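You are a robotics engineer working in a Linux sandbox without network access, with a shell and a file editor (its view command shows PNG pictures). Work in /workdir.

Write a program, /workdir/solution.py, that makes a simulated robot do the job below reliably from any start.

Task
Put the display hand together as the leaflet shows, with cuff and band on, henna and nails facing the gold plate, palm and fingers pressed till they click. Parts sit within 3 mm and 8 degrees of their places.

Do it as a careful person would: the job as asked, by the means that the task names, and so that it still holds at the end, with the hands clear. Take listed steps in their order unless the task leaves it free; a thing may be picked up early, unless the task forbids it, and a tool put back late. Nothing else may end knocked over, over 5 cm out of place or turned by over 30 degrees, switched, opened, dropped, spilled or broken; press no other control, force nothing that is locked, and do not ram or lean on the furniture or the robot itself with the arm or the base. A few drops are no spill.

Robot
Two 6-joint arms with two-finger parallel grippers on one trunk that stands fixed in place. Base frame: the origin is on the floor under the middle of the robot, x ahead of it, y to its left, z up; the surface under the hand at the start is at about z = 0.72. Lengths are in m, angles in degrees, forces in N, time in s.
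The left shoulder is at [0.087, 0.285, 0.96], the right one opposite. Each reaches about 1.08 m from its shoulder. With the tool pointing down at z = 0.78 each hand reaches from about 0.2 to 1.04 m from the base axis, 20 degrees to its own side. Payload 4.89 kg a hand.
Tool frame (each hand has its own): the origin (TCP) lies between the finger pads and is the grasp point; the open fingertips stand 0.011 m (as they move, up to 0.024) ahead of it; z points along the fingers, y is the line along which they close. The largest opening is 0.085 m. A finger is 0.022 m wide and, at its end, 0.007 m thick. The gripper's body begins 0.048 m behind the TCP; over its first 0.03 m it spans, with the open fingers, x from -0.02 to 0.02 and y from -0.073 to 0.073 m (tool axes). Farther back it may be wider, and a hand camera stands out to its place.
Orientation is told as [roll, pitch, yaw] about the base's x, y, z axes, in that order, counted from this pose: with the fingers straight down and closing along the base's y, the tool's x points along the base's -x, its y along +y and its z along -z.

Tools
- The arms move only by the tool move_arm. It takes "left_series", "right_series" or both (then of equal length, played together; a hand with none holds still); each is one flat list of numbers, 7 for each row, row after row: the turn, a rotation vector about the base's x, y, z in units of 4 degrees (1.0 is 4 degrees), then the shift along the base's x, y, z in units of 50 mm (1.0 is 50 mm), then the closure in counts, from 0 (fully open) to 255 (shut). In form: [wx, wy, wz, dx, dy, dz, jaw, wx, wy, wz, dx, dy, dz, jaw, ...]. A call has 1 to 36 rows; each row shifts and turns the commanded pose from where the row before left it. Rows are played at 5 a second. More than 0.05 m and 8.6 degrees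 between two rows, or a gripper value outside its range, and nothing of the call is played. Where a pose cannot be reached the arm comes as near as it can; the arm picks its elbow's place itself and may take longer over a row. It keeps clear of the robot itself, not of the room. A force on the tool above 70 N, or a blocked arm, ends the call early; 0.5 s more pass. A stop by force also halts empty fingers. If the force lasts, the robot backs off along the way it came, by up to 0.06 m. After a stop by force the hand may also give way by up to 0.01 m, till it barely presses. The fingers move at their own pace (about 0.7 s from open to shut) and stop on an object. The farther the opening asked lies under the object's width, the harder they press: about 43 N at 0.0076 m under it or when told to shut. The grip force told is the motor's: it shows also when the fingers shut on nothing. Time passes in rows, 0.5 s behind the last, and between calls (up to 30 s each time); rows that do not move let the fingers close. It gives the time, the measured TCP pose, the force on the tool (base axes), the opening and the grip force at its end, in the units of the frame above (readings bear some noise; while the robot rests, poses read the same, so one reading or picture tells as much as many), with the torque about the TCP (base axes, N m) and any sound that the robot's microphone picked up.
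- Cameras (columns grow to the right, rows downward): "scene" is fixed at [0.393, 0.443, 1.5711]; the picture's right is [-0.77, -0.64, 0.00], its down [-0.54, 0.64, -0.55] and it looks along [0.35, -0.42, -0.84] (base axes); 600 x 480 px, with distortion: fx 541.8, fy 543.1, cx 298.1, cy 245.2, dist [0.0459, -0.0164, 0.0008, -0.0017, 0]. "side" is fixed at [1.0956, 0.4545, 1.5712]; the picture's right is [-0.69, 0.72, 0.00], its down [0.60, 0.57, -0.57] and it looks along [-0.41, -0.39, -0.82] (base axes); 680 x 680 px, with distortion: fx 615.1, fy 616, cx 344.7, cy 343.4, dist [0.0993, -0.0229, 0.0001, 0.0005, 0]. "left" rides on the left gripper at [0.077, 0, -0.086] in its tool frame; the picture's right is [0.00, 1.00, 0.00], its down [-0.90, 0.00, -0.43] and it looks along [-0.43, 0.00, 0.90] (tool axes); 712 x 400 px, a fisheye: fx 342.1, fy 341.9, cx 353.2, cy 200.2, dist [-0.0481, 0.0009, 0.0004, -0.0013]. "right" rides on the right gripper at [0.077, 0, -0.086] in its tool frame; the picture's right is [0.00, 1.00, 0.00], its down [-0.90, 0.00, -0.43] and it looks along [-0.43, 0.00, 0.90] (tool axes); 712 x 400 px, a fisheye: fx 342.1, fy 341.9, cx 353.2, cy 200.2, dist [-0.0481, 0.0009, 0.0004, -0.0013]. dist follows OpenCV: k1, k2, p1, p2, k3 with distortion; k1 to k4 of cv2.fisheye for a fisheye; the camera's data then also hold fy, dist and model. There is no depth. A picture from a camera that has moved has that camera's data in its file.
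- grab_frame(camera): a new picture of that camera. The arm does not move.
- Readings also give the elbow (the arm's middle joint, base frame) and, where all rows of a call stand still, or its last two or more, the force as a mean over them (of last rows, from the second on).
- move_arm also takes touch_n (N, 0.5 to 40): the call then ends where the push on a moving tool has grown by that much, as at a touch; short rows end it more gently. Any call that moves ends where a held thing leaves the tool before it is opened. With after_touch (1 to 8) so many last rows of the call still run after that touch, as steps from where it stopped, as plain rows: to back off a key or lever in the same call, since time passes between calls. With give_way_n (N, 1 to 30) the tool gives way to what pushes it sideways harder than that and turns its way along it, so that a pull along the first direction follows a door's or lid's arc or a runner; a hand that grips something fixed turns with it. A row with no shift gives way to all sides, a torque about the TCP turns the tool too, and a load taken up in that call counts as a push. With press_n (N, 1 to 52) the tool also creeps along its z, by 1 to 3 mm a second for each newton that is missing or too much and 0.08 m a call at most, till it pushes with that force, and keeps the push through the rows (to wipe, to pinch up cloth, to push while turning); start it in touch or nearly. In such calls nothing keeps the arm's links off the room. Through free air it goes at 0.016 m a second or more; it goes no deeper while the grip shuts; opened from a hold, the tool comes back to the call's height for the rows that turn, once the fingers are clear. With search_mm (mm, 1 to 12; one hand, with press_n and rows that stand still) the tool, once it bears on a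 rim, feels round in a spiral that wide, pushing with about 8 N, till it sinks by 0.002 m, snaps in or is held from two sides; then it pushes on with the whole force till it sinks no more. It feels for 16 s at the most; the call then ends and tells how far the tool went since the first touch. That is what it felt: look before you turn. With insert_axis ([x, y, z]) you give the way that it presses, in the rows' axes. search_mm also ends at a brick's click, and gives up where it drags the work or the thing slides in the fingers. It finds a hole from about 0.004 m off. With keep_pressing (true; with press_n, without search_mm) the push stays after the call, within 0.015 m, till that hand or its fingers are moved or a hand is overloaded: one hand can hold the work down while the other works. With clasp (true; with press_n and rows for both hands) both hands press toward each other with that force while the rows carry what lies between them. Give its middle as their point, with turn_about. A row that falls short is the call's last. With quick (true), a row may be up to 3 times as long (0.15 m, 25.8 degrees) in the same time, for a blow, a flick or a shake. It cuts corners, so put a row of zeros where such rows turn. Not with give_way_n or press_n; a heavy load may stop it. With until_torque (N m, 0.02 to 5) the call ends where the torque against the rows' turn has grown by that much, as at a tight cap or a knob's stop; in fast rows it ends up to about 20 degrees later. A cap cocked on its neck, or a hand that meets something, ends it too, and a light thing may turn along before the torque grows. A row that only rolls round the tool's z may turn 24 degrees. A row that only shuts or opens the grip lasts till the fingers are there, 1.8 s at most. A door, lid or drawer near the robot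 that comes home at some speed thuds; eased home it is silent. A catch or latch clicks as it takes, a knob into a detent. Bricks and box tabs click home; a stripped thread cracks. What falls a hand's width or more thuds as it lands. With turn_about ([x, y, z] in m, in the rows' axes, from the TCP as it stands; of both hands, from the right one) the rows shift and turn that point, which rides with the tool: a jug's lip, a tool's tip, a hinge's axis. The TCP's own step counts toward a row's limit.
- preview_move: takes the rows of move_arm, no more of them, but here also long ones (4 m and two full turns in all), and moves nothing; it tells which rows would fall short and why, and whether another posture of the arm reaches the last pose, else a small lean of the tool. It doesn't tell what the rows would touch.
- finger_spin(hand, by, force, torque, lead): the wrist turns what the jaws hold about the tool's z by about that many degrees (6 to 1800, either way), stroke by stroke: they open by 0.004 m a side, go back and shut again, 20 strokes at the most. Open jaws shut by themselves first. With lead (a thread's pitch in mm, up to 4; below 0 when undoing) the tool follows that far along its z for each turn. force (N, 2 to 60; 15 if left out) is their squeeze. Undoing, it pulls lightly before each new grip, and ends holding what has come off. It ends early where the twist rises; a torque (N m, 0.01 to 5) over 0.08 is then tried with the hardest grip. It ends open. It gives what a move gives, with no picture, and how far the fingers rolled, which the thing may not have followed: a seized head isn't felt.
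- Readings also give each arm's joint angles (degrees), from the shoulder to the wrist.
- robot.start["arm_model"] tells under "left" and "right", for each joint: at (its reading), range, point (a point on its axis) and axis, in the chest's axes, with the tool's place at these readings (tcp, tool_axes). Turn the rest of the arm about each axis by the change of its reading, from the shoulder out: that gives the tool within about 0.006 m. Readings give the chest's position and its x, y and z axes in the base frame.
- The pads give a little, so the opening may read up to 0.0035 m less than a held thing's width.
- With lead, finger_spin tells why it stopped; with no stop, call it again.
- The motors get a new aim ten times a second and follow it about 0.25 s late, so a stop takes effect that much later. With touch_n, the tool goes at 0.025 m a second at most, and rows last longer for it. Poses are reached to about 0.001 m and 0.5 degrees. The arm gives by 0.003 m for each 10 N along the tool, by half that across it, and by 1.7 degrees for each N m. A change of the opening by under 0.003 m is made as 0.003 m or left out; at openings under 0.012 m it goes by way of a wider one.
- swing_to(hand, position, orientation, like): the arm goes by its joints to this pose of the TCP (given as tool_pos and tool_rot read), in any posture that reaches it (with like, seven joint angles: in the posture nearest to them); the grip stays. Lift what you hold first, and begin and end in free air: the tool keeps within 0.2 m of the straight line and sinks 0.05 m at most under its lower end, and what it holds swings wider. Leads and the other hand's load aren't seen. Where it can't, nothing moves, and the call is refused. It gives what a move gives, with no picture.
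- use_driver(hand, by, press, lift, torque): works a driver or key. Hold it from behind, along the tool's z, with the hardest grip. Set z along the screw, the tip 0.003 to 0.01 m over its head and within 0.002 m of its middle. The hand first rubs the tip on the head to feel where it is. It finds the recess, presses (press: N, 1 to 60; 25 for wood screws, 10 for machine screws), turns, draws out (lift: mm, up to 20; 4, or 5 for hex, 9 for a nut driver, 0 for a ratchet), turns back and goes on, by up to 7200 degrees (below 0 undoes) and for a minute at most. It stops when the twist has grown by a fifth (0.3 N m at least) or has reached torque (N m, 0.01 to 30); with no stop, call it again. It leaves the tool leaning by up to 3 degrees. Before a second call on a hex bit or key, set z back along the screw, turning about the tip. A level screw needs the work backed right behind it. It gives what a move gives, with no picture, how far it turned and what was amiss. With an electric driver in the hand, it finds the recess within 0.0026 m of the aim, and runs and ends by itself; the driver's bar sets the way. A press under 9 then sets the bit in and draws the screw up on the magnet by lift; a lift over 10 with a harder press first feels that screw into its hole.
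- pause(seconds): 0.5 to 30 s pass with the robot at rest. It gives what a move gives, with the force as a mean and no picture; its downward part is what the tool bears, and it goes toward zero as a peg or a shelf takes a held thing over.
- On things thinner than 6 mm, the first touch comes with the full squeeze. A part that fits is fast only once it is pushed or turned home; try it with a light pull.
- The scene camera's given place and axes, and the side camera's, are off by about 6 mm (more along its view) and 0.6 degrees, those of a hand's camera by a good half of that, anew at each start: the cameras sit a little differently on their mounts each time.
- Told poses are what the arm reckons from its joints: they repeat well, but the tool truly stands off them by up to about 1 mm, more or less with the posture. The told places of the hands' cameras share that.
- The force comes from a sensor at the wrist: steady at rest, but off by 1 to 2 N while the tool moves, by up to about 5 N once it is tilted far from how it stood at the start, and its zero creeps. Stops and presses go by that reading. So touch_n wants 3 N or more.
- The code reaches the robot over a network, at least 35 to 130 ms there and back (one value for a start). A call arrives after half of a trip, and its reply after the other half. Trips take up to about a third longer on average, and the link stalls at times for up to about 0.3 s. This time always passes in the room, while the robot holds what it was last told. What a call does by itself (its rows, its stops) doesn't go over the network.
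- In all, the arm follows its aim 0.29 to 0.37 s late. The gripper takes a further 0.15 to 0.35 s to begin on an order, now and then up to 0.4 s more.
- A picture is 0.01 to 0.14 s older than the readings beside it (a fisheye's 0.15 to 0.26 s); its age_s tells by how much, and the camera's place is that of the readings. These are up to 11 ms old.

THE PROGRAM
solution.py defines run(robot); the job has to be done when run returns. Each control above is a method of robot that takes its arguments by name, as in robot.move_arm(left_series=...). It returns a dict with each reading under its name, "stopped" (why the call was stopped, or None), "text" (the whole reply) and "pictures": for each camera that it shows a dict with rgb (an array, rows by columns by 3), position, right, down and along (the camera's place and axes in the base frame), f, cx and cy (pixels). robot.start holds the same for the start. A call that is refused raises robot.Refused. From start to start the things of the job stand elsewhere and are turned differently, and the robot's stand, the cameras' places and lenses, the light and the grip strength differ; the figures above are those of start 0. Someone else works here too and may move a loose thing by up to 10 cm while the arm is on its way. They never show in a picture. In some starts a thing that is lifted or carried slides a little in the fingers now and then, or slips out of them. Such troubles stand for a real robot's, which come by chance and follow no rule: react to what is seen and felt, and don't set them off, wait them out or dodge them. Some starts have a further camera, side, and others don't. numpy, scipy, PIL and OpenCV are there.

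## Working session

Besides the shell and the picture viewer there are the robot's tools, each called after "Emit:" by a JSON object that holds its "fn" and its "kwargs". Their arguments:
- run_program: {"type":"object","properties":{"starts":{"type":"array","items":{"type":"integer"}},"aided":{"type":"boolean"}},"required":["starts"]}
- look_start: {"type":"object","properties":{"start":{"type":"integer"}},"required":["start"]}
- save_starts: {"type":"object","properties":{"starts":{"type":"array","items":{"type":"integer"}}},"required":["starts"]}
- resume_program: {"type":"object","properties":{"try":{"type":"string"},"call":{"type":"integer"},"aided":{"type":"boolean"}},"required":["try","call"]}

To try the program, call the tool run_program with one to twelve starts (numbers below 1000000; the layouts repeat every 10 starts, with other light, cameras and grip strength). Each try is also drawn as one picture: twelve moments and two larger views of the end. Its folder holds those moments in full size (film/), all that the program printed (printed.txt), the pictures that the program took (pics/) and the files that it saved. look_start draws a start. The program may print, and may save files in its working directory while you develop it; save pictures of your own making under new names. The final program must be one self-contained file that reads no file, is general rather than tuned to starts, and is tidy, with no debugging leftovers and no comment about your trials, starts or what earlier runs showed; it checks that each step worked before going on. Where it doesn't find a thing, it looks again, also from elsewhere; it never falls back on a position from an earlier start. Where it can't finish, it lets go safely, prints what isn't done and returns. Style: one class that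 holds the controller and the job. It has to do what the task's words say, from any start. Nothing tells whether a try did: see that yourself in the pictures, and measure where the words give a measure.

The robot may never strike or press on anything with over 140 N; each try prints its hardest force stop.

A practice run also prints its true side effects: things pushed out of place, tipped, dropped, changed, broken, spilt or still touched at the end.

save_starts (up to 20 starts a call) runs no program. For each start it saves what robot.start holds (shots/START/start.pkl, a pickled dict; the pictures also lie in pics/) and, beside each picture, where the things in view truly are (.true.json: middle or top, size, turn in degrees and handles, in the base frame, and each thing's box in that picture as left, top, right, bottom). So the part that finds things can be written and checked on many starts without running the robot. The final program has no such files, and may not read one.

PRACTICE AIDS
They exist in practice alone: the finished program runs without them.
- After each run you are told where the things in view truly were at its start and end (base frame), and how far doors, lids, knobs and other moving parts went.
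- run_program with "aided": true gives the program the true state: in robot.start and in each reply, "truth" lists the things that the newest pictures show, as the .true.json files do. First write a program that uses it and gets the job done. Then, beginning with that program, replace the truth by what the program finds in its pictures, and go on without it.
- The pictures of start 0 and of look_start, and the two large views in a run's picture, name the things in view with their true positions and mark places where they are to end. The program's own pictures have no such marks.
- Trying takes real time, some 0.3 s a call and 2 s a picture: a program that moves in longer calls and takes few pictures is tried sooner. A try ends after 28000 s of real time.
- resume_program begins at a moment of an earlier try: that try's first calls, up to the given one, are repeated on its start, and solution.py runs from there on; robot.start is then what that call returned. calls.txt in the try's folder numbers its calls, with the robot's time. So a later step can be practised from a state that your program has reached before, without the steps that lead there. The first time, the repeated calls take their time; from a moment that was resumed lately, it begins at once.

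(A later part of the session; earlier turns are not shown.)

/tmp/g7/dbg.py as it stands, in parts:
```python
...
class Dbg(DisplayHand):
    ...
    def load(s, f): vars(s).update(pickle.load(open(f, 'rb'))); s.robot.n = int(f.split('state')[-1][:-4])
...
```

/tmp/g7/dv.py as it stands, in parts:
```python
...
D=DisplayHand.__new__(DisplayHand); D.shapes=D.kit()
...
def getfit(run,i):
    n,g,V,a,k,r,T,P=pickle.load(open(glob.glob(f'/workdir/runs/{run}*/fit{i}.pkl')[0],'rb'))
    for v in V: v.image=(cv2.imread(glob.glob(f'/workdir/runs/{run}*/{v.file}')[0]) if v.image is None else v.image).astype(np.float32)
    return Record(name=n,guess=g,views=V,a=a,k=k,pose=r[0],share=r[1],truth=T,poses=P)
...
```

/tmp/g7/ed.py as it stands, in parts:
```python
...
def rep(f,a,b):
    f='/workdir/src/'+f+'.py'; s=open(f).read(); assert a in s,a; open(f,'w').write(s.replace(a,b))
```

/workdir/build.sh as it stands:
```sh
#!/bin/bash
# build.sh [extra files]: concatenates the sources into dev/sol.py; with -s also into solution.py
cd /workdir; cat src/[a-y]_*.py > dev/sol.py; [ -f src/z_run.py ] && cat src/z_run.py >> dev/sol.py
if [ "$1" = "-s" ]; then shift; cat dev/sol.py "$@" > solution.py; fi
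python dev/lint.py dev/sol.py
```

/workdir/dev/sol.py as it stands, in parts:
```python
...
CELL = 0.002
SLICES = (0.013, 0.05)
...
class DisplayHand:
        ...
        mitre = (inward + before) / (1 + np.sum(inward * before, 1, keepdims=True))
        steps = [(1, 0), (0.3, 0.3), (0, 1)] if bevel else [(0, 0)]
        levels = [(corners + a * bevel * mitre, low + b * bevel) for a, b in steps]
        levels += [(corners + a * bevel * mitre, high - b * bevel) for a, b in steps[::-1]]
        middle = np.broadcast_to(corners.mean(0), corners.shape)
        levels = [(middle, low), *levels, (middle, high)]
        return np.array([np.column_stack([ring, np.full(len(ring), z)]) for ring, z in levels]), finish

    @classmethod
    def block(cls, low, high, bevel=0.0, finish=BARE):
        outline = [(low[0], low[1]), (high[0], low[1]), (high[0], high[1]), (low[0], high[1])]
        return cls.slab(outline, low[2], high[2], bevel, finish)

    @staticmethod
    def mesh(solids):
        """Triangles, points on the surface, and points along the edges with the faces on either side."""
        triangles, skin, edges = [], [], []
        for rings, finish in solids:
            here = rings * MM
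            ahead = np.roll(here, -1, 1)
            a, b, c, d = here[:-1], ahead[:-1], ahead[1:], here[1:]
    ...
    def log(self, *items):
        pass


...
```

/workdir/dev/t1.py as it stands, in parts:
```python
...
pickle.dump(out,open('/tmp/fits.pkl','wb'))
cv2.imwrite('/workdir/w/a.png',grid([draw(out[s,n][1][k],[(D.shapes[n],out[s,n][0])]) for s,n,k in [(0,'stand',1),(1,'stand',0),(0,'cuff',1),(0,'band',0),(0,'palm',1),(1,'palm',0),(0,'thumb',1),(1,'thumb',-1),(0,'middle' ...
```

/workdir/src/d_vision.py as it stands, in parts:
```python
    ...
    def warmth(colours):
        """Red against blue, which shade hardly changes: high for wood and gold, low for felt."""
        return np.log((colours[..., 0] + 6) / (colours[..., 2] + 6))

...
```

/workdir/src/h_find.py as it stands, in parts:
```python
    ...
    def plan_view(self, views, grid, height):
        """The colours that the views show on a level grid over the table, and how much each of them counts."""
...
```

```bash
cd /workdir; cat src/g_look.py src/k_job.py src/z_run.py
```

```text
    # ---- Taking pictures ----

    @staticmethod
    def told_camera(picture):
        return frame(picture["position"], picture["along"], picture["right"])

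    def box_triangles(self, pose, boxes):
        low, size = boxes[:, None, :1] - MM, np.diff(boxes, axis=1)[:, None] + 2 * MM
        return apply(pose, (low + self.cube * size).reshape(-1, 3, 3))

    def look(self, hand):
        self.call("pause", seconds=0.5)
        picture = self.robot.grab_frame(camera=hand)["pictures"][hand]
        other = self.other(hand)
        screens = [self.box_triangles(self.tool(hand), self.gripper_boxes(self.width(hand))[:8]),
                   self.box_triangles(self.tool(other), self.gripper_boxes(self.width(other)))]
        return Record(pose=self.told_camera(picture) @ self.corrections[hand], screens=np.vstack(screens),
                      image=cv2.GaussianBlur(np.asarray(picture["rgb"], np.float32) * self.gains[hand], (0, 0), 0.6),
                      focal=np.array([picture["f"], picture["fy"]]), centre=np.array([picture["cx"], picture["cy"]]),
                      dist=np.array(picture["dist"]))

    def aimed(self, hand, target, azimuth, dip, distance, stoop):
        """The tool's pose for its camera to see a target in this direction, stoop degrees over the picture's middle."""
        camera = frame(target - distance * heading(azimuth, dip), heading(azimuth, dip + stoop), heading(azimuth - 90))
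        return camera @ inv(self.mounts[hand] @ self.corrections[hand])

    def look_at(self, hand, target, azimuth, dip, distance, height=0.09, stoop=0):
        """A picture of the target from the free place that comes nearest to the one asked for."""
        balls = self.obstacles(hand)
        changes = product((0, -7, 7, -15, 15, -30, 30, -50, 50, -80, 80), (0, 8, -8, 20, -20),
                          (0, 0.02, 0.05, 0.1, 0.17))
        for aside, steeper, farther in sorted(changes, key=lambda change: norm(np.divide(change, (15, 12, 0.04)))):
            goal = self.aimed(hand, target, azimuth + aside, dip + steeper, distance + farther, stoop)
            if (self.room(hand, goal, self.width(hand), balls, self.held[hand], height) > 0.015
                    and self.reach(hand, goal, height)):
                return self.look(hand)
        raise RuntimeError(f"no place for the {hand} camera")

    @staticmethod
    def bearing(hand, point):
        x, y, _ = point - apply(MIRROR[hand], ARM_FOOT)
        return np.degrees(np.arctan2(y, x))

    @staticmethod
    def stretch(hand, points):
        return norm((points - apply(MIRROR[hand], ARM_FOOT))[..., :2], axis=-1)

    # ---- Calibrating the hand cameras, and mapping what stands around ----

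    def match(self, views):
        """Features seen in two views: the views' numbers and the two rays."""
        sift, features = cv2.SIFT_create(contrastThreshold=0.015), []
        for view in views:
            spots, marks = sift.detectAndCompute(view.image.mean(2).clip(0, 255).astype(np.uint8), None)
            features.append((np.array([spot.pt for spot in spots]) - 0.25, marks))
        numbers, pixels = [], []
        for i, j in combinations(range(len(views)), 2):
            for best, second in cv2.BFMatcher().knnMatch(features[i][1], features[j][1], k=2):
                a, b = features[i][0][best.queryIdx], features[j][0][best.trainIdx]
                if best.distance < 0.72 * second.distance and norm(a - b) > 5:
                    numbers.append((i, j))
                    pixels.append((a, b))
        if len(numbers) < 50:
            raise RuntimeError("too little to see for calibrating a camera")
        return np.array(numbers), self.rays(views[0], np.array(pixels))

    def calibrate(self, hand, views):
        """Finds how the camera sits on its mount, corrects the views, and returns the points seen in two of them.

        The features fix the camera's turn, and the gripper's own pads its place.
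        """
        numbers, rays = self.match(views)
        told, pivot = np.array([view.pose for view in views]), inv(self.mounts[hand])[:3, 3]

        def correction(change):
            return turn(change[3:], pivot) @ shift(change[:3] * MM)

        def sights(change):
            cameras = (told @ correction(change))[numbers]
            return cameras[..., :3, 3], np.einsum("nkij,nkj->nki", cameras[..., :3, :3], rays)

        def misses(change):
            eyes, ways = sights(change)
            planes = np.cross(unit(np.diff(eyes, axis=1)), ways)
            return views[0].focal[0] * np.sum(planes[:, 0] * ways[:, 1], 1) / norm(planes, axis=(1, 2))

        good = np.abs(misses(np.zeros(6))) < 12
        rough = least_squares(lambda x: np.append(misses(x)[good], x / 10), np.zeros(6), loss="soft_l1", f_scale=0.5).x
        blend = Record(**{**vars(views[0]), "image": np.mean([view.image for view in views], 0),
                          "pose": self.mounts[hand] @ correction(rough),
                          "screens": self.box_triangles(np.eye(4), self.gripper_boxes(WIDE)[2:8])})
        pads, _ = self.fit(self.shapes["pads"], np.eye(4), [blend], (3, 3, 3, FIXED, FIXED, FIXED))
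        place = rough[:3] - pads[:3, 3] @ blend.pose[:3, :3] / MM
        spin = least_squares(lambda x: misses(np.append(place, x))[good], rough[3:], loss="cauchy", f_scale=0.4).x
        fine = np.append(place, spin)
        self.corrections[hand] = self.corrections[hand] @ correction(fine)
        for view in views:
            view.pose = view.pose @ correction(fine)
        eyes, ways = sights(fine)
        normal = np.cross(ways[:, 0], ways[:, 1])
        depth = np.sum(np.cross(eyes[:, 1] - eyes[:, 0], ways[:, 1]) * normal, 1) / np.sum(normal ** 2, 1)
        sure = (np.abs(misses(fine)) < 1) & (norm(normal, axis=1) > 0.2) & (depth > 0.08)
        return (eyes[:, 0] + depth[:, None] * ways[:, 0])[sure]

    def overview(self, hand, sights):
        """Pictures of the table from high up and from many sides; from other places with each further try."""
        self.park(self.other(hand))
        self.grip(hand, WIDE)
        sights = sights + self.chance.uniform(-1, 1, np.shape(sights)) * [0.02, 0.02, 10, 2] * min(self.tries, 3)
        return [self.look_at(hand, np.array([x, y, self.table]), azimuth, dip, 0.38 / np.sin(np.radians(dip)), 0.27)
                for x, y, azimuth, dip in sights]

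    # ---- Fitting the parts ----

    def seat(self, name):
        """The part that this one sits on, and the pose that it has there."""
        if name in FINGERS:
            support, (x, z) = "palm", FINGERS[name].seat
        else:
            support, x, z = {"cuff": ("stand", 0, 20), "palm": ("stand", 0, 66), "band": ("ring", 0, 16)}[name]
        return support, frame(apply(self.place(support), (x * MM, 0, z * MM)), Z, self.poses["stand"][:3, 0])

    def side_views(self, point, distance=0.15):
        """Two pictures of a point by the left camera, from either side of where the gold plate faces."""
        back = self.poses["stand"][:3, 1]
        azimuth = np.degrees(np.arctan2(back[1], back[0]))
        nearer = np.copysign(28, np.cross(back, self.tool("left")[:3, 2])[2])
        self.grip("left", WIDE)
        return [self.look_at("left", point, azimuth + aside, 20, distance, 0.02, 18) for aside in (nearer, -nearer)]

    def watch(self, support, focus, point):
        """Side views of a point, each shifted so that it shows the support around the focus where it is known to be.

        They also tell if the stand has slid.
        """
        views, load = self.side_views(point), self.held["right"]
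        held = [apply(self.tool("right") @ load.pose, self.shapes[load.name].triangles)] if load else []
        body = "palm" if "palm" in self.fitted else "stand"
        pose, share = self.fit(self.shapes[body], self.place(body), views, (4, 4, FIXED, FIXED, FIXED, 0.3),
                               (14, 8, 5, 3), self.screens([body]) + held)
        self.log("watch", body, pose, share, (pose - self.place(body))[:3, 3] / MM)
        if share < 0.3:
            raise RuntimeError(f"the {body} is not where it was")
        self.poses["stand"] = pose @ inv(self.place(body)) @ self.poses["stand"]
        for view in views:
            pose, share = self.fit(self.shapes[support], self.place(support), [view], (1, 1, 1, FIXED, FIXED, FIXED),
                                   (5, 3), self.screens([support]) + held, focus)
            self.log("register", support, (pose - self.place(support))[:3, 3] / MM, share)
            correction = self.place(support) @ inv(pose)
            view.pose, view.screens = correction @ view.pose, apply(correction, view.screens)
        return views

    def align(self, name, height):
        """Brings the part in the right hand to hang over the top of its support, which is this high over its seat."""
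        load = self.held["right"]

        def hover():
            seat = self.seat(name)[1]
            if self.shapes[name].round:
                seat = frame(seat[:3, 3], Z, (frame(seat[:3, 3], -Z, seat[:3, 0]) @ load.pose)[:3, 0])
            return shift((height + HOVER) * Z) @ seat

        if self.miss("right", hover() @ inv(load.pose)) > 0.02:
            self.park("left")
            self.travel("right", shift(0.015 * Z) @ hover() @ inv(load.pose), 0.04)
        self.settle("right", hover() @ inv(load.pose))
        for _ in range(4):
            top = hover()[:3, 3] - HOVER * Z
            views = self.watch(self.seat(name)[0], top, top + 0.03 * Z)
            pose = self.refit("right", views)
            self.log("align", name, (pose - hover())[:3, 3] / MM, turn_between(hover(), pose))
            load.pose = inv(self.tool("right")) @ pose
            self.settle("right", hover() @ inv(load.pose))
            if norm((pose - hover())[:3, 3]) < 2.5 * MM and norm(turn_between(hover(), pose)[:2]) < 3:
                break

    def lower_on(self, name):
        """Lowers the part in the right hand onto its seat, and lets go of it."""
        load, height = self.held["right"], {"cuff": 0.058, "band": 0.06}.get(name, 0.012)
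        self.clicked = False
        for x, y in ((0, 0), (0, 0), (0, 0.8), (0, -0.8), (0.8, 0), (-0.8, 0)):
            self.align(name, height)
            goal = shift((x * MM, y * MM, 0.003 - HOVER)) @ self.tool("right")
            if self.glide("right", goal, 0.004, touch_n=5):
                self.settle("right", goal)
                self.nudge("right", -height * Z, 0.0015, touch_n=5)
            short = (self.tool("right") @ load.pose - self.seat(name)[1])[2, 3]
            self.log("lowered", name, short / MM, self.force("right"), self.reading["stopped"])
            if short < (0.045 if name == "band" else 0.007):
                self.poses[name] = self.let_go("right", 0.01)
                return self.nudge("right", (height + 0.03 - short) * Z)
            self.nudge("right", (height + HOVER - short) * Z)
        raise RuntimeError(f"the {name} doesn't go onto its seat")

    def find_on_seat(self, name):
        """Looks for a part on its seat, and notes its pose if it is there."""
        shape, (support, seat) = self.shapes[name], self.seat(name)
        self.poses.setdefault(name, seat)
        views = self.watch(support, seat[:3, 3], apply(seat, (*shape.middle[:2], shape.high[2])))
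        seat = self.seat(name)[1]
        pose, share = self.fit(shape, seat, views, (2, 2, 2, FIXED, FIXED, 8), screens=self.screens([name]))
        agreement = 1
        if name in FINGERS:
            pose, agreement = self.face_nail(name, pose, views)
        self.log("seated", name, pose, share, agreement, (pose - seat)[:3, 3] / MM, turn_between(seat, pose))
        if share > 0.37 and agreement > 0.25:
            self.poses[name] = frame(pose[:3, 3], Z, pose[:3, 0])
            return True
        if norm((self.poses[name] - seat)[:3, 3]) < 0.01:
            del self.poses[name]
        return False

    def inspect(self, name):
        """Measures a part on its seat. Returns how far it is shifted (mm) and turned (degrees) from there."""
        if not self.find_on_seat(name):
            raise RuntimeError(f"the {name} is not to be seen on its seat")
        pose, seat = self.poses[name], self.seat(name)[1]
        return (pose - seat)[:3, 3] / MM, turn_between(seat, pose)

    def turn_nail(self, name):
        """Turns a finger on its pin, while it is still loose, till the nail faces the gold plate."""
        for _ in range(10):
            astray = self.inspect(name)[1][2]
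            if abs(astray) < 2.5:
                return
            start, end = (self.seat(name)[1] @ turn(side * np.clip(astray / 2, -15, 15) * Z) @ self.fitting_grasp(name)
                          for side in (1, -1))
            self.grip("right", WIDTHS["shaft"] + 0.01)
            self.travel("right", shift(0.04 * Z) @ start)
            self.glide("right", start, 0.005, touch_n=6)
            self.settle("right", start)
            self.take_hold("right", name, self.poses[name], WIDTHS["shaft"])
            self.glide("right", end)
            self.poses[name] = self.let_go("right", 0.01)
            self.nudge("right", 0.04 * Z)
        raise RuntimeError(f"the {name}'s nail doesn't come to face the plate")

    def press_home(self, name):
        """Presses on a part with the shut fingertips, harder and harder, till it clicks."""
        x = {"palm": 0, "thumb": -0.013}.get(name, 0.004)
        place = (x, 0, self.shapes[name].high[2] + self.tip(0))
        touch = self.seat(name)[1] @ frame(place, -Z, self.fitting_grasp(name)[:3, 0])
        self.travel("right", shift(0.015 * Z) @ touch)
        self.grip("right", 0)
        rest = self.force("right")[2]
        self.glide("right", shift(-0.003 * Z) @ touch, 0.002, touch_n=5)
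        for _ in range(20):
            if self.clicked or self.force("right")[2] - rest > 52 or self.miss("right", touch) > 0.005:
                break
            self.nudge("right", -2.5 * MM * Z)
            self.log("push", self.force("right"), (self.tool("right") - touch)[:3, 3] / MM, self.reading.get("heard"))
        self.nudge("right", 0.05 * Z, 0.005)
        if not self.clicked:
            raise RuntimeError(f"the {name} doesn't click")

    def mount(self, name):
        """Fits a part and checks it. After some trouble it may be on its seat already."""
        if name in self.poses and not self.clicked and not self.on_bench():
            (self.push_back if "palm" in self.fitted else self.set_up_stand)()
        if not (self.tries and self.find_on_seat(name)):
            self.take(name)
            self.lower_on(name)
        if name not in HOOPS and not self.clicked:
            (self.turn_nail if name in FINGERS else self.inspect)(name)
            self.press_home(name)
        off, turned = map(norm, self.inspect(name))
        if off > 3 or turned > 8:
            raise RuntimeError(f"the {name} sits {off:.1f} mm and {turned:.0f} degrees off its place")
        self.fitted[name] = inv(self.poses["stand"]) @ self.poses.pop(name)
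        self.clicked = False

    # ---- The job ----

    def first_look(self):
        for hand in HANDS:
            self.nudge(hand, max(0.001, self.table + 0.33 - self.tool(hand)[2, 3]) * Z)
        points = []
        for hand in HANDS[::-1]:
            views = self.overview(hand, SIGHTS[hand])
            points.append(self.calibrate(hand, views))
            self.balance(hand, views)
        self.leaflet = self.find_leaflet(np.vstack(points))
        self.survey(views)

    def on_bench(self):
        return norm(self.middle("stand")[:2] - BENCH) < 0.05 and self.poses["stand"][1, 1] < -0.99

    def set_up_stand(self):
        """Clears the bench and sets the stand on it, gold plate to the left."""
        for name in PARTS:
            if name not in self.fitted and norm(self.middle(name)[:2] - BENCH) < 0.14:
                self.carry_near(name)
        for _ in range(4):
            if not self.on_bench():
                self.carry_near("stand")
            self.grip("left", WIDE)
            views = [self.look_at("left", self.middle("stand") - 0.02 * Z, -90, 45, 0.22, 0.03, 10)]
            self.confirm("stand", views)
            if self.face_plate(views) and self.on_bench():
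                return
        raise RuntimeError("the stand doesn't come onto the bench")

    def push_stand(self, side, way):
        """Pushes the stand by a side of its base, with the open fingers of a hand that has the room."""
        for hand, lean, roll in product(HANDS, (0.55, 0.3, 0.1), (1, -1)):
            touch = frame(side + 0.01 * (Z - unit(way)), lean * unit(way) - Z, roll * Z) @ shift(-self.tip(WIDE) * Z)
            if (self.room(hand, shift(0.025 * Z) @ touch, WIDE, self.things()) > 3 * MM
                    and self.push(hand, "stand", WIDE, shift(-0.015 * unit(way)) @ touch, shift(way) @ touch)):
                self.poses["stand"] = shift((self.tool(hand) - touch)[:3, 3] * [1, 1, 0]) @ self.poses["stand"]
                self.glide(hand, self.tool(hand) @ shift(-0.08 * Z))
                return

    def push_back(self):
        """Brings the stand, with the hand on it, back onto the bench."""
        for axis in (Y, X, Y):
            stand = self.poses["stand"]
            off = (stand[:2, :3] @ axis) @ (stand[:2, 3] - BENCH)
            if abs(off) > 0.03:
                side = apply(stand, np.sign(off) * axis * self.shapes["stand"].high)
                self.push_stand(side, -off * (stand[:3, :3] @ axis) * [1, 1, 0])

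    def lay_out(self):
        """Sets the stand up, and fetches what the built hand would bar the way to."""
        self.set_up_stand()
        for name in (*FINGERS, "band"):
            if self.stretch("left", self.middle(name)) > 0.88:
                self.carry_near(name)

    def free_hands(self):
        """Backs both hands off whatever they were at, and sets down what they carry."""
        self.call("pause", seconds=1.5)
        for hand in HANDS[::-1]:
            load = self.held[hand]
            if load and (load.name in self.poses or self.held[self.other(hand)]):
                self.held[hand] = None
            if not self.held[hand] and self.closure[hand] == CLOSURES[0] and self.width(hand) > 0.003:
                self.grip(hand, self.width(hand) + 0.01)
            if self.tool(hand)[2, 3] < self.table + 0.3:
                self.nudge(hand, -0.07 * self.tool(hand)[:3, 2], touch_n=15)
        for hand in HANDS:
            if self.held[hand]:
                self.put_away(hand)

    def withdraw(self):
        for hand in HANDS:
            self.park(hand)

    def attempt(self, step, *recovery):
        """Tries a step till it works, with the recovery between the tries. Tells whether it did."""
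        for self.tries in range(TRIES):
            try:
                for action in (*recovery, step) if self.tries else (step,):
                    action()
                return True
            except (RuntimeError, ValueError, LookupError, self.robot.Refused) as trouble:
                print(f"Trouble: {trouble}.")
                self.log("TROUBLE", trouble)
        return False

    def run(self):
        steps = {"finding the parts": self.first_look, "laying them out": self.lay_out,
                 **{f"fitting the {name}": partial(self.mount, name) for name in PARTS}}
        for title, step in list(steps.items()):
            if not self.attempt(step, self.free_hands, self.withdraw, self.survey):
                print(f"Not done: {', '.join(steps)}.")
                self.attempt(self.free_hands)
                break
            del steps[title]
        self.attempt(self.withdraw, self.free_hands)

    def log(self, *items):
        pass


def run(robot):
    DisplayHand(robot).run()
```

```bash
cd /workdir; cat dev/dbg.py dev/drop.py dev/g4.py dev/sm.py; tail -5 /tmp/g7/a.txt
```

```text
import pickle, traceback, time as _t
np.set_printoptions(precision=2, suppress=True, linewidth=200)
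def _key(t): return t['name'].split()[1] if t['name'].startswith('wooden') else t['name'].split()[-1]
class Spy:
    def __init__(s, robot): s.r = robot; s.start = robot.start; s.Refused = robot.Refused; s.truth = {}; s.n = 0; s.add(robot.start); s.start = robot.start if robot.start.get('pictures') else {**robot.start, 'pictures': {h: robot.grab_frame(camera=h)['pictures'][h] for h in HANDS}}
    def add(s, r): s.truth.update({_key(t): t for t in r.get('truth', [])}); return r
    def __getattr__(s, k):
        def f(**a): s.n += 1; return s.add(getattr(s.r, k)(**a))
        return f
class Dbg(DisplayHand):
    nfit = 0; last = None
    def log(s, *items):
        o = []
        for it in items:
            if isinstance(it, (ValueError, LookupError)): o.append('PYERR ' + ''.join(traceback.format_exception(it))[-900:].replace('\n', ' | '))
            elif isinstance(it, np.ndarray) and it.shape == (4, 4):
                t = s.robot.truth.get(items[1]); m = apply(it, s.shapes[items[1]].middle)
                o.append(f"err{((m - t['centre']) / MM).round(1)} yaw {np.degrees(np.arctan2(it[1, 0], it[0, 0])):.1f}/{t['yaw']:.0f} tilt {np.degrees(np.arccos(min(1,it[2, 2]))):.1f}/{t.get('tilt')}" if t else f"at{(m / MM).round(1)}")
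            else: o.append(f"{it:.4g}" if isinstance(it, (float, np.floating)) else str(it)[:90])
        with open('log.txt', 'a') as f: print(f"{s.robot.n} f{s.nfit}", *o, file=f)
    def fit(s, shape, guess, views, *a, **k):
        r = super().fit(shape, guess, views, *a, **k)
        if not any(f.name == 'candidates' for f in traceback.extract_stack(limit=3)):
            name = [n for n, v in s.shapes.items() if v is shape][0]; key = (name, [id(v) for v in views], s.robot.n)
            if key != Dbg.last:
                s.nfit += 1; Dbg.last = key
                for v in views:
                    if getattr(v, 'file', None) is None or name == 'pads':
                        v.file = f'view{s.nfit}_{id(v) % 100000}.png'; cv2.imwrite(v.file, v.image.clip(0, 255).round().astype(np.uint8))
                pickle.dump((name, guess, [Record(**{**vars(v), 'image': None}) for v in views], a[:2], {}, r, s.robot.truth, s.poses), open(f'fit{s.nfit}.pkl', 'wb'))
        return r
    def face_nail(s, name, pose, views):
        r = super().face_nail(name, pose, views)
        if traceback.extract_stack(limit=2)[0].name == 'hand_over': s.log('nail', name, r[1], turn_between(pose, r[0]) @ pose[:3, 2])
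        return r
    def save(s):
        pickle.dump({k: v for k, v in vars(s).items() if k not in ('robot', 'shapes', 'reading')}, open(f'state{s.robot.n}.pkl', 'wb')); s.log('STATE')
    def load(s, f): vars(s).update(pickle.load(open(f, 'rb'))); s.robot.n = int(f.split('state')[-1][:-4])
    def attempt(s, step, *rec):
        if rec: s.reading = s.robot.pause(seconds=0.5); s.save(); s.log('STEP', getattr(step, 'args', None) or step.__name__, s.reading['time'], round(_t.time() - T0))
        return super().attempt(step, *rec)
    def go(s, names):
        for n in names:
            if not s.attempt(partial(s.mount, n), s.free_hands, s.withdraw, s.survey): break
T0 = _t.time()
def run(robot): Dbg(Spy(robot)).run()
class Drop(Dbg):
    """Practice only: lets parts fall at random points of their carries, to exercise the recovery."""
    dice = None; dropped = set()
    def take_hold(s, hand, name, pose, width):
        super().take_hold(hand, name, pose, width)
        if Drop.dice is None: Drop.dice = np.random.default_rng(int(abs(s.corrections['left'][0, 3]) * 1e9))
        if name not in ('post', 'stand') and name not in Drop.dropped and Drop.dice.random() < {'left': .2, 'right': .85}[hand]:
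            s.held[hand].share = Drop.dice.uniform(0.25, 1.1)
    def play(s, hand, rows, **guard):
        load = s.held[hand]
        if load and hasattr(load, 'share') and not guard and norm(np.sum(rows, 0)[3:5]) * .05 > .06:
            i = min(int(load.share * len(rows)), len(rows) - 1); Drop.dropped.add(load.name)
            jaw = float(np.interp(load.width + .008, OPENINGS, CLOSURES).round())
            rows = (rows + [[0] * 7] * 3)[:i + 3]; rows = rows[:i] + [[*r[:6], jaw] for r in rows[i:]]
            super().play(hand, rows); s.log('DROP', load.name, hand, load.share, s.tool(hand)[:3, 3])
            return super().play(hand, [[0] * 6 + [255]] * 6)
        return super().play(hand, rows, **guard)
    def survey(s, views=None):
        try: super().survey(views)
        finally:
            for n in PARTS:
                t = s.robot.truth.get(n)
                if n not in s.fitted and t and (n not in s.poses or norm(s.middle(n) - t['centre']) > .004): s.log('MISSED', n, n in s.poses, t['centre'], t.get('tilt'))
    def run(s):
        rec = (s.free_hands, s.withdraw, s.survey)
        if not (s.attempt(s.first_look, *rec) and s.attempt(s.lay_out, *rec)): return
        for n in PARTS:
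            if not s.attempt(partial(s.mount, n), *rec):
                print('FAILED', n); s.attempt(s.free_hands); s.clicked = False
                if n == 'palm': break
        s.attempt(s.withdraw, s.free_hands)
TRIES = 4
_print = print
def print(*a, **k):
    if k or 'Trouble' not in str(a[0]): _print(*a, **k)
def run(robot): Drop(Spy(robot)).run()
"""Replays surveys of run 024 offline and compares with the truth."""
from dv import *
import re
def replay(run,i):
    f=getfit(run,i); L=[l.split() for l in open(f'/workdir/runs/{run}/log.txt')]; call=[int(l[0]) for l in L if l[1]==f'f{i}'][0]
    st=max(n for n in (int(re.findall(r'state(\d+)',x)[0]) for x in glob.glob(f'/workdir/runs/{run}/state*.pkl')) if n<call)
    d=DisplayHand.__new__(DisplayHand); vars(d).update(pickle.load(open(f'/workdir/runs/{run}/state{st}.pkl','rb'))); d.shapes=D.shapes; d.poses=dict(f.poses); d.poses['stand']=f.guess
    d.found=[]; d.log=lambda *a: d.found.append(a); t=time.time(); d.survey(f.views); out=[]
    for n in PARTS:
        if n in d.fitted: continue
        T=f.truth[n]; e=norm(d.middle(n)-T['centre'])/MM if n in d.poses else 999; sh=[a[3] for a in d.found if a[1]==n]
        tilt=np.degrees(np.arccos(d.poses[n][2,2].clip(-1,1))) if n in d.poses else -1
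        if e>3 or abs(tilt-T['tilt'])>8: out.append(f"{n} err {e:.0f} tilt {tilt:.0f}/{T['tilt']} at {T['centre']} share {np.round(sh,2)}")
    return d,f,f'{run[-2:]} f{i} {time.time()-t:.0f}s '+'; '.join(out)
if __name__=='__main__':
    for a in sys.argv[1:]:
        s,i=a.split(':'); d,f,txt=replay(glob.glob(f'/workdir/runs/'+(s if '_' in s else f'02[2-59]*_start{s}'))[0].split('/')[-1],int(i)); print(txt,flush=True); d.log=None; del d.log; d.shapes=None; pickle.dump(d,open(f'/tmp/rp{s}_{i}.pkl','wb'))
"""Short digest of the logs of a run."""
import sys,glob,re
for d in sorted(glob.glob(f'/workdir/runs/{sys.argv[1]}*')):
    out=[]; lo={}
    for l in open(d+'/log.txt'):
        w=re.sub(r'[\[\]]',' ',l).split(); k=w[2]
        if k=='STEP': out.append(f"\n  {w[0]} {w[3].strip(chr(39)+'(),')}@{float(w[4]):.0f}:" if len(sys.argv)>2 else f"|{w[0]} {w[3].strip(chr(39)+'(),')[:4]}")
        elif k=='TROUBLE': out.append(f"<{w[0]} {w[1]} {' '.join(w[3:])[:46]}>")
        elif k=='align': out.append('a')
        elif k=='lowered': out.append(f'L{float(w[4]):.0f}')
        elif k=='seated' and w[3] not in('cuff','band'): out.append(f's{float(w[-1]):.0f}')
        elif k=='set_down': out.append(f'set-{w[3][:2]}{float(w[-1]):.0f}')
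        elif k in('drag','pulled'): out.append(k)
        if k in('confirm','stand'): lo[k]=min(lo.get(k,1),float(w[-1]))
        if k=='watch': lo[k]=min(lo.get(k,1),float(w[-4]))
        if k=='seated': lo[k]=min(lo.get(k,1),float(w[-8]))
    s=' '.join(out); s=re.sub(r'(<\d+ f\d+ ([^>]*)>)( <\d+ f\d+ \2>)+',r'\1*',s)
    print(d.split('/')[-1],s.replace('a a','aa').replace('a a','aa'),' '.join(f'{k}{v:.2f}' for k,v in lo.items()))
63 16 cuff e4 t7/172 [0.42, 0.12, 0.73]; little e999 t-1/91 [0.55, -0.12, 0.73]
63 38 palm e492 t90/90 [0.97, -0.02, 0.74]
64 91 index e999 t-1/0 [0.5, 0.24, 0.78]
64 109 index e999 t-1/0 [0.5, 0.24, 0.78]
64 178 index e999 t-1/0 [0.5, 0.24, 0.78]
```

```bash
cd /workdir; sort -n -k1 -k2 /tmp/g7/a.txt /tmp/g7/b.txt > w/g7_warm_part.txt; kill -- -$(cat /tmp/bash_jobs.1000/b4dd62349eac/pid); sleep 1; ps aux | grep g7 | head -3; cat dev/t6.sh; cat dev/t6.py; ./build.sh; cd dev; time python g4.py 43:13 64:91 44:97 63:38
```

```text
agent     4373  0.0  0.0   4320  2640 ?        S    23:12   0:00 grep g7
#!/bin/bash
cd /workdir; ./build.sh; cd dev; seq 0 9 | OMP_NUM_THREADS=1 OPENBLAS_NUM_THREADS=1 xargs -P2 -n5 python t6.py 2>&1 | sort -n
from dv import *
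def setup(s):
    S=pickle.load(open(f'/workdir/runs/016_start{s}/survey.pkl','rb'))
    d=DisplayHand(Record(start=pickle.load(open(f'/workdir/shots/{s}/start.pkl','rb')))); d.reading=S['reading']; P=[]
    for h in HANDS:
        for v in S[h]: v.image=v.image.astype(np.float32)
        P.append(d.calibrate(h,S[h])); d.balance(h,S[h])
    return d,S,np.vstack(P),{key(t):t for t in S['truth'].values()}
if __name__=='__main__':
  for s in map(int,sys.argv[1:]):
    d,S,P,T=setup(s); t1=time.time()
    V=S['left']; d.leaflet=d.find_leaflet(P); d.survey(V); yw=lambda T:np.degrees(np.arctan2(T[1,0],T[0,0])).round()
    print(s,len(d.poses),'%.1fs'%(time.time()-t1),max(norm(apply(p,d.shapes[n].middle)-T[n]['centre'])/MM for n,p in d.poses.items() if n in T).round(1),'yaw',yw(d.poses['stand'])-T['stand']['yaw'],len(d.pegs),flush=True)
    d.robot=None; pickle.dump((d,S,T),open(f'/tmp/sv{s}.pkl','wb'))
43 f13 19s middle err 999 tilt -1/0 at [0.61, 0.09, 0.768] share []
64 f91 12s middle err 999 tilt -1/0 at [0.611, 0.09, 0.768] share []
44 f97 10s middle err 999 tilt -1/0 at [0.497, 0.24, 0.781] share []
63 f38 20s palm err 492 tilt 90/90 at [0.972, -0.024, 0.739] share [0.71]; middle err 999 tilt -1/0 at [0.61, 0.09, 0.768] share []
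real	1m1.585s
user	1m43.957s
sys	0m0.629s
```

```bash
cd /workdir/dev; cat dv.py; cat > g8.py <<'EOF'
from g4 import *
s,i=sys.argv[1].split(':'); run=glob.glob(f'/workdir/runs/02[2-59]*_start{s}')[0].split('/')[-1]
f=getfit(run,int(i)); d=pickle.load(open(f'/tmp/rp{s}_{i}.pkl','rb')); d.shapes=D.shapes
grid=d.grid((0.3,-0.2),(1.15,0.4),CELL); ims=[]
for h in SLICES:
    c,w=d.plan_view(f.views,grid,h); row=[np.average(c,0,np.broadcast_to(w[...,None],c.shape))]
    for t in (d.warmth,d.blondness):
        row.append(np.repeat((np.average(t(c),0,w)*250+128)[...,None],3,2))
    ims.append(np.hstack(row)[::-1])
cv2.imwrite('/workdir/w/a.png',np.vstack(ims).clip(0,255).astype(np.uint8)[...,::-1])
EOF
python g8.py 64:91
```

```text
import sys,glob,pickle,json,time; sys.path.insert(0,'/workdir/dev')
from sol import *
from vis import grid
np.set_printoptions(precision=2,suppress=True,linewidth=200)
D=DisplayHand.__new__(DisplayHand); D.shapes=D.kit()
cal=pickle.load(open('/workdir/dev/cal.pkl','rb'))
def toolpose(r,h):
    T=shift(r[h+'_tool_pos']); T[:3,:3]=Rotation.from_euler('xyz',r[h+'_tool_rot'],degrees=True).as_matrix()@np.diag([-1.,1,-1]); return T
CUBE=D.mesh([D.block((0,0,0),(1,1,1))]).triangles/MM
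def boxtris(b,m=0): return ((b[:,0]-m)[:,None,None]+CUBE*(b[:,1]-b[:,0]+2*m)[:,None,None]).reshape(-1,3,3)
def key(t): return t['name'].split()[1] if t['name'].startswith('wooden') else t['name'].split()[-1]
def oldview(f,s=None):
    d=pickle.load(open(f,'rb')); h,c=list(d['rep']['pictures'].items())[0]
    T=shift(c['position']); T[:3,:3]=Rotation.from_matrix(np.stack([c['right'],c['down'],c['along']],1)).as_matrix(); told=T
    if s is not None: x=cal[s,h]; T=T@shift(x[:3]*MM)@turn(x[3:])
    scr=np.vstack([apply(toolpose(d['last'],g),boxtris(D.gripper_boxes(d['last'][g+'_gripper_width'])[:-1],MM)) for g in HANDS])
    return Record(hand=h,pose=T,told=told,tool=toolpose(d['last'],h),width=d['last'][h+'_gripper_width'],image=cv2.GaussianBlur(c['rgb'].astype(np.float32),(0,0),0.6),focal=np.array([c['f'],c['fy']]),centre=np.array([c['cx'],c['cy']]),dist=np.array(c['dist']),screens=scr,truth={key(t):t for t in d['rep'].get('truth',[])},last=d['last'])
def draw(view,items,size=350,screens=(),centre=None,half=None):
    out=[D.outline(view,sh,T,screens) for sh,T in items]
    px=D.project(view,np.vstack([apply(T,sh.skin) for sh,T in items])); c=(px.min(0)+px.max(0))/2; hw=(px.max(0)-px.min(0)).max()/2+12
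    if centre is not None: c=D.project(view,centre); hw=half
    k=size/(2*hw); M=np.array([[k,0,size/2-k*c[0]],[0,k,size/2-k*c[1]]])
    im=cv2.warpAffine(view.image[...,::-1].clip(0,255).astype(np.uint8),M,(size,size),flags=cv2.INTER_CUBIC)
    for o,col in zip(out,[(0,255,0),(255,255,0),(255,0,255)]*5):
        for p in o[1]@M[:,:2].T+M[:,2]: cv2.circle(im,tuple((p*16).round().astype(int).tolist()),10,col,-1,cv2.LINE_AA,4)
    return im
def truthpose(n,t,roll=0):
    sh=D.shapes[n]; R=turn(t['yaw']*Z)
    if n=='palm' and t['tilt']>45: R=R@turn(90*X)
    elif t['tilt']>45: R=turn(roll*Z)@turn(92*X)
    return shift(t['centre'])@R@shift(-sh.middle)
def getfit(run,i):
    n,g,V,a,k,r,T,P=pickle.load(open(glob.glob(f'/workdir/runs/{run}*/fit{i}.pkl')[0],'rb'))
    for v in V: v.image=(cv2.imread(glob.glob(f'/workdir/runs/{run}*/{v.file}')[0]) if v.image is None else v.image).astype(np.float32)
    return Record(name=n,guess=g,views=V,a=a,k=k,pose=r[0],share=r[1],truth=T,poses=P)
def show(ims,n=3,f='a'): cv2.imwrite(f'/workdir/w/{f}.png',grid(ims,n))
```

View /workdir/w/a.png

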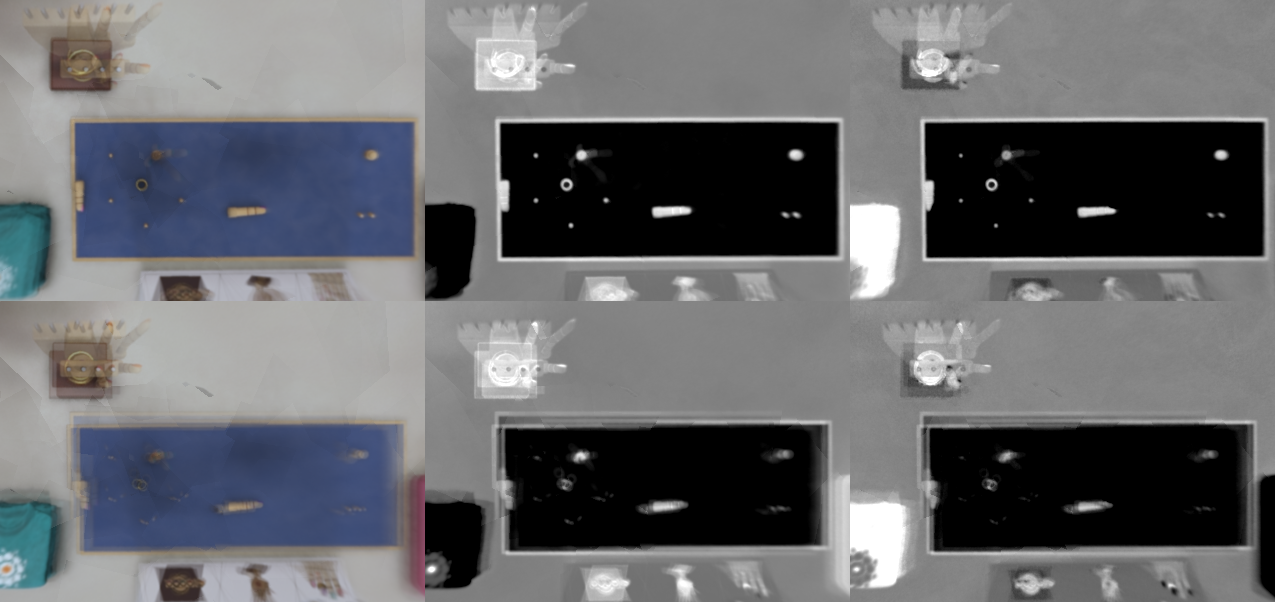

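```bash
cd /workdir/dev; python - <<'EOF'
from ed import *
rep('d_vision','''    @staticmethod
    def blondness(colours):
        """Like warmth, but low also for the stand's dark wood."""
        return np.log(colours + 6) @ (-1, 3, -2)
''','''    @classmethod
    def blondness(cls, colours):
        """Like warmth, but low also for the reddish wood of the stand's base."""
        return np.minimum(cls.warmth(colours), np.log(colours + 6) @ (-1, 3, -2) + 0.2)
''')
EOF
cat ed.py; cd ..; ./build.sh; cd dev; export OMP_NUM_THREADS=1 OPENBLAS_NUM_THREADS=1; (python g4.py 43:13 64:91 69:88 47:64 & python g4.py 44:97 63:38 48:119 43:236; wait); python g8.py 64:91
```

```text
def sub(f,a,b,new):
    f='/workdir/src/'+f+'.py'; s=open(f).read(); i=s.index(a); j=s.index(b,i) if b else len(s); open(f,'w').write(s[:i]+new+s[j:])
def rep(f,a,b):
    f='/workdir/src/'+f+'.py'; s=open(f).read(); assert a in s,a; open(f,'w').write(s.replace(a,b))
44 f97 9s middle err 999 tilt -1/0 at [0.497, 0.24, 0.781] share []
43 f13 20s 
63 f38 20s palm err 492 tilt 90/90 at [0.972, -0.024, 0.739] share [0.71]
64 f91 12s 
69 f88 13s 
48 f119 16s thumb err 128 tilt 98/0 at [0.518, 0.278, 0.846] share [0.65]; index err 999 tilt -1/92 at [0.568, 0.279, 0.728] share []
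43 f236 3s band err 540 tilt 10/0 at [0.505, 0.229, 0.744] share [0.46]
47 f64 18s thumb err 999 tilt -1/89 at [0.548, 0.236, 0.729] share []
```

View /workdir/w/a.png

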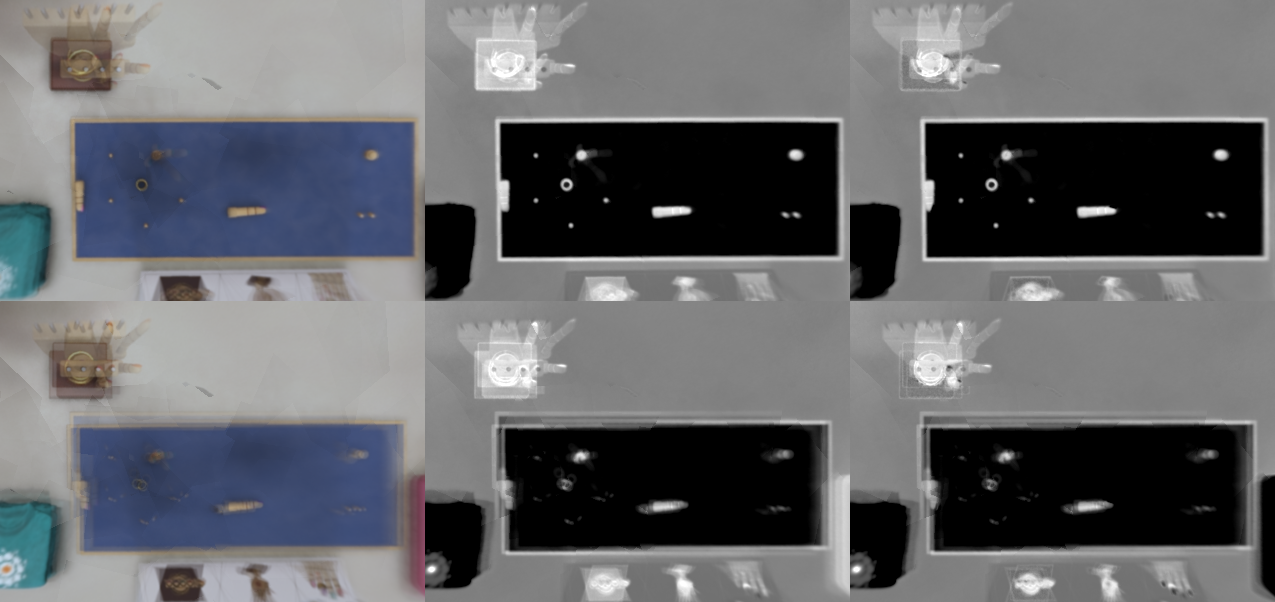

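```bash
cd /workdir/dev; grep -n -E " f(3[0-9]|4[0-2]) " ../runs/029_start63/log.txt | cut -c1-170; python g8.py 63:38; cat g5.py
```

```text
58:256 f30 register stand [ 0.17 -0.24 -0.14] 0.5821
59:256 f31 seated cuff err[-0.7 -0.3 -2.5] yaw -179.9/-138 tilt 0.0/180 0.6941 1 [ 0.68 -0.17  0.24] [-0.  0.  0.]
60:257 f31 STATE
61:257 f31 STEP ('palm',) 508.3 547
62:265 f31 drag [ 0.09  0.42 -0.78] [-103.92   60.     -0.  ] [ 1.1 -0.7 -0.2]
63:267 f31 dragged [-103.51   59.22   -0.78] [ 3.6 -4.   5.6]
64:315 f32 stand stand err[-0.   0.5 -0.3] yaw -179.9/-180 tilt 0.0/0 0.7487
65:315 f32 found palm err[-103.4   56.2    0.3] yaw 111.1/116 tilt 90.7/90 0.7896 1.184
66:315 f32 found ring err[-0.4  0.3  0.9] yaw -8.7/0 tilt 92.9/92 0.9896 1.434
67:315 f32 found index err[ 0.3 -0.7  0.8] yaw 35.5/40 tilt 90.0/92 1.006 1.431
68:315 f32 found thumb err[-0.  -1.   0.4] yaw 176.9/177 tilt 89.2/89 0.8614 1.313
69:315 f32 found little err[-0.4 -0.3  1.2] yaw 151.7/152 tilt 90.5/91 0.8742 1.202
70:315 f32 found middle err[-0.6 -0.1 -0.4] yaw 102.5/100 tilt 1.4/0 0.6385 1
71:315 f32 found band err[-0.3 -0.1  0.7] yaw 0.0/0 tilt 2.2/0 0.7642 0.9923
72:315 f32 MISSED palm True [0.972, -0.024, 0.739] 90
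73:322 f33 confirm palm err[-103.7   55.8   -0.1] yaw 111.0/116 tilt 90.7/90 0.8418
74:326 f35 confirm palm err[-103.5   55.6    0.3] yaw 111.0/116 tilt 90.2/90 0.837
75:332 f35 hold palm 0.078 [-1.2  0.6  0.2]
76:343 f36 refit palm err[-438.5  135.6  167.7] yaw -90.0/116 tilt 35.0/90 [0.59 0.38 0.59 0.59 0.59 0.27 0.38] [-0.25 -0.08  0.34]
77:354 f37 hold palm 0.0241 [-1.  -0.1 -2.3]
78:360 f37 DROP palm right 0.5507 [0.46 0.22 0.91]
79:361 f37 TROUBLE the palm slipped out of the right hand
80:410 f38 stand stand err[-0.1  0.4 -0.3] yaw -179.9/-180 tilt 0.0/0 0.7252
81:410 f38 found palm err[-461.1  171.6    1. ] yaw -179.3/116 tilt 90.1/90 0.6941 0.9952
82:410 f38 found index err[ 0.1 -2.6  1.7] yaw 44.9/40 tilt 93.0/92 0.9952 1.429
83:410 f38 found ring err[-0.5  0.3  0.8] yaw -5.5/0 tilt 92.5/92 0.968 1.413
84:410 f38 found thumb err[-0.2 -1.1  0.6] yaw 176.5/177 tilt 90.4/89 0.8294 1.281
85:410 f38 found little err[-0.4 -0.3  1.7] yaw 147.6/152 tilt 90.4/91 0.8693 1.194
86:410 f38 found middle err[-0.2  0.1  0.1] yaw 97.0/100 tilt 0.3/0 0.6918 1.045
87:410 f38 found band err[-0.1  0.   0.3] yaw -0.0/0 tilt 1.3/0 0.7494 1.064
88:410 f38 MISSED palm True [0.972, -0.024, 0.739] 90
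89:418 f39 watch stand err[-0.4  0.3 -0.3] yaw 180.0/-180 tilt 0.0/0 0.6114 [-0.32 -0.09 -0.  ]
90:418 f40 register stand [ 0.2  -0.45 -0.18] 0.5741
91:418 f41 register stand [ 0.09 -0.14  0.01] 0.5402
92:418 f42 seated palm err[-500.6  292.4   92.9] yaw 178.7/116 tilt 0.0/90 0.1751 1 [ 0.58 -1.62  1.39] [-0.    0.   -1.29]
from g4 import *
orig=DisplayHand.candidates; C=[]
def cand(s,name,views,*a):
    for e in orig(s,name,views,*a):
        e.ov=s.overlaps(name,e.pose); C.append(e); yield e
DisplayHand.candidates=cand
for a in sys.argv[1:]:
    s,i,*names=a.split(':'); C.clear(); d,f,txt=replay(glob.glob(f'/workdir/runs/'+(s if '_' in s else f'02[2-59]*_start{s}'))[0].split('/')[-1],int(i)); out=[a]
    for n in names:
        c=np.array(f.truth[n]['centre']); L=sorted([e for e in C if e.name==n],key=lambda e:-e.score); mid=lambda e:apply(e.pose,D.shapes[n].middle)
        near=sorted(L,key=lambda e:(norm(mid(e)-c)>.008,-e.score))[:1]
        for e in L[:3]+near: out.append(f"  {n} {mid(e).round(3).tolist()} err{norm(mid(e)-c)/MM:.0f} tilt{np.degrees(np.arccos(e.pose[2,2].clip(-1,1))):.0f} sh{e.share:.2f} sc{e.score:.2f} {'OV'*int(e.ov)}")
    print('\n'.join(out),flush=True)
```

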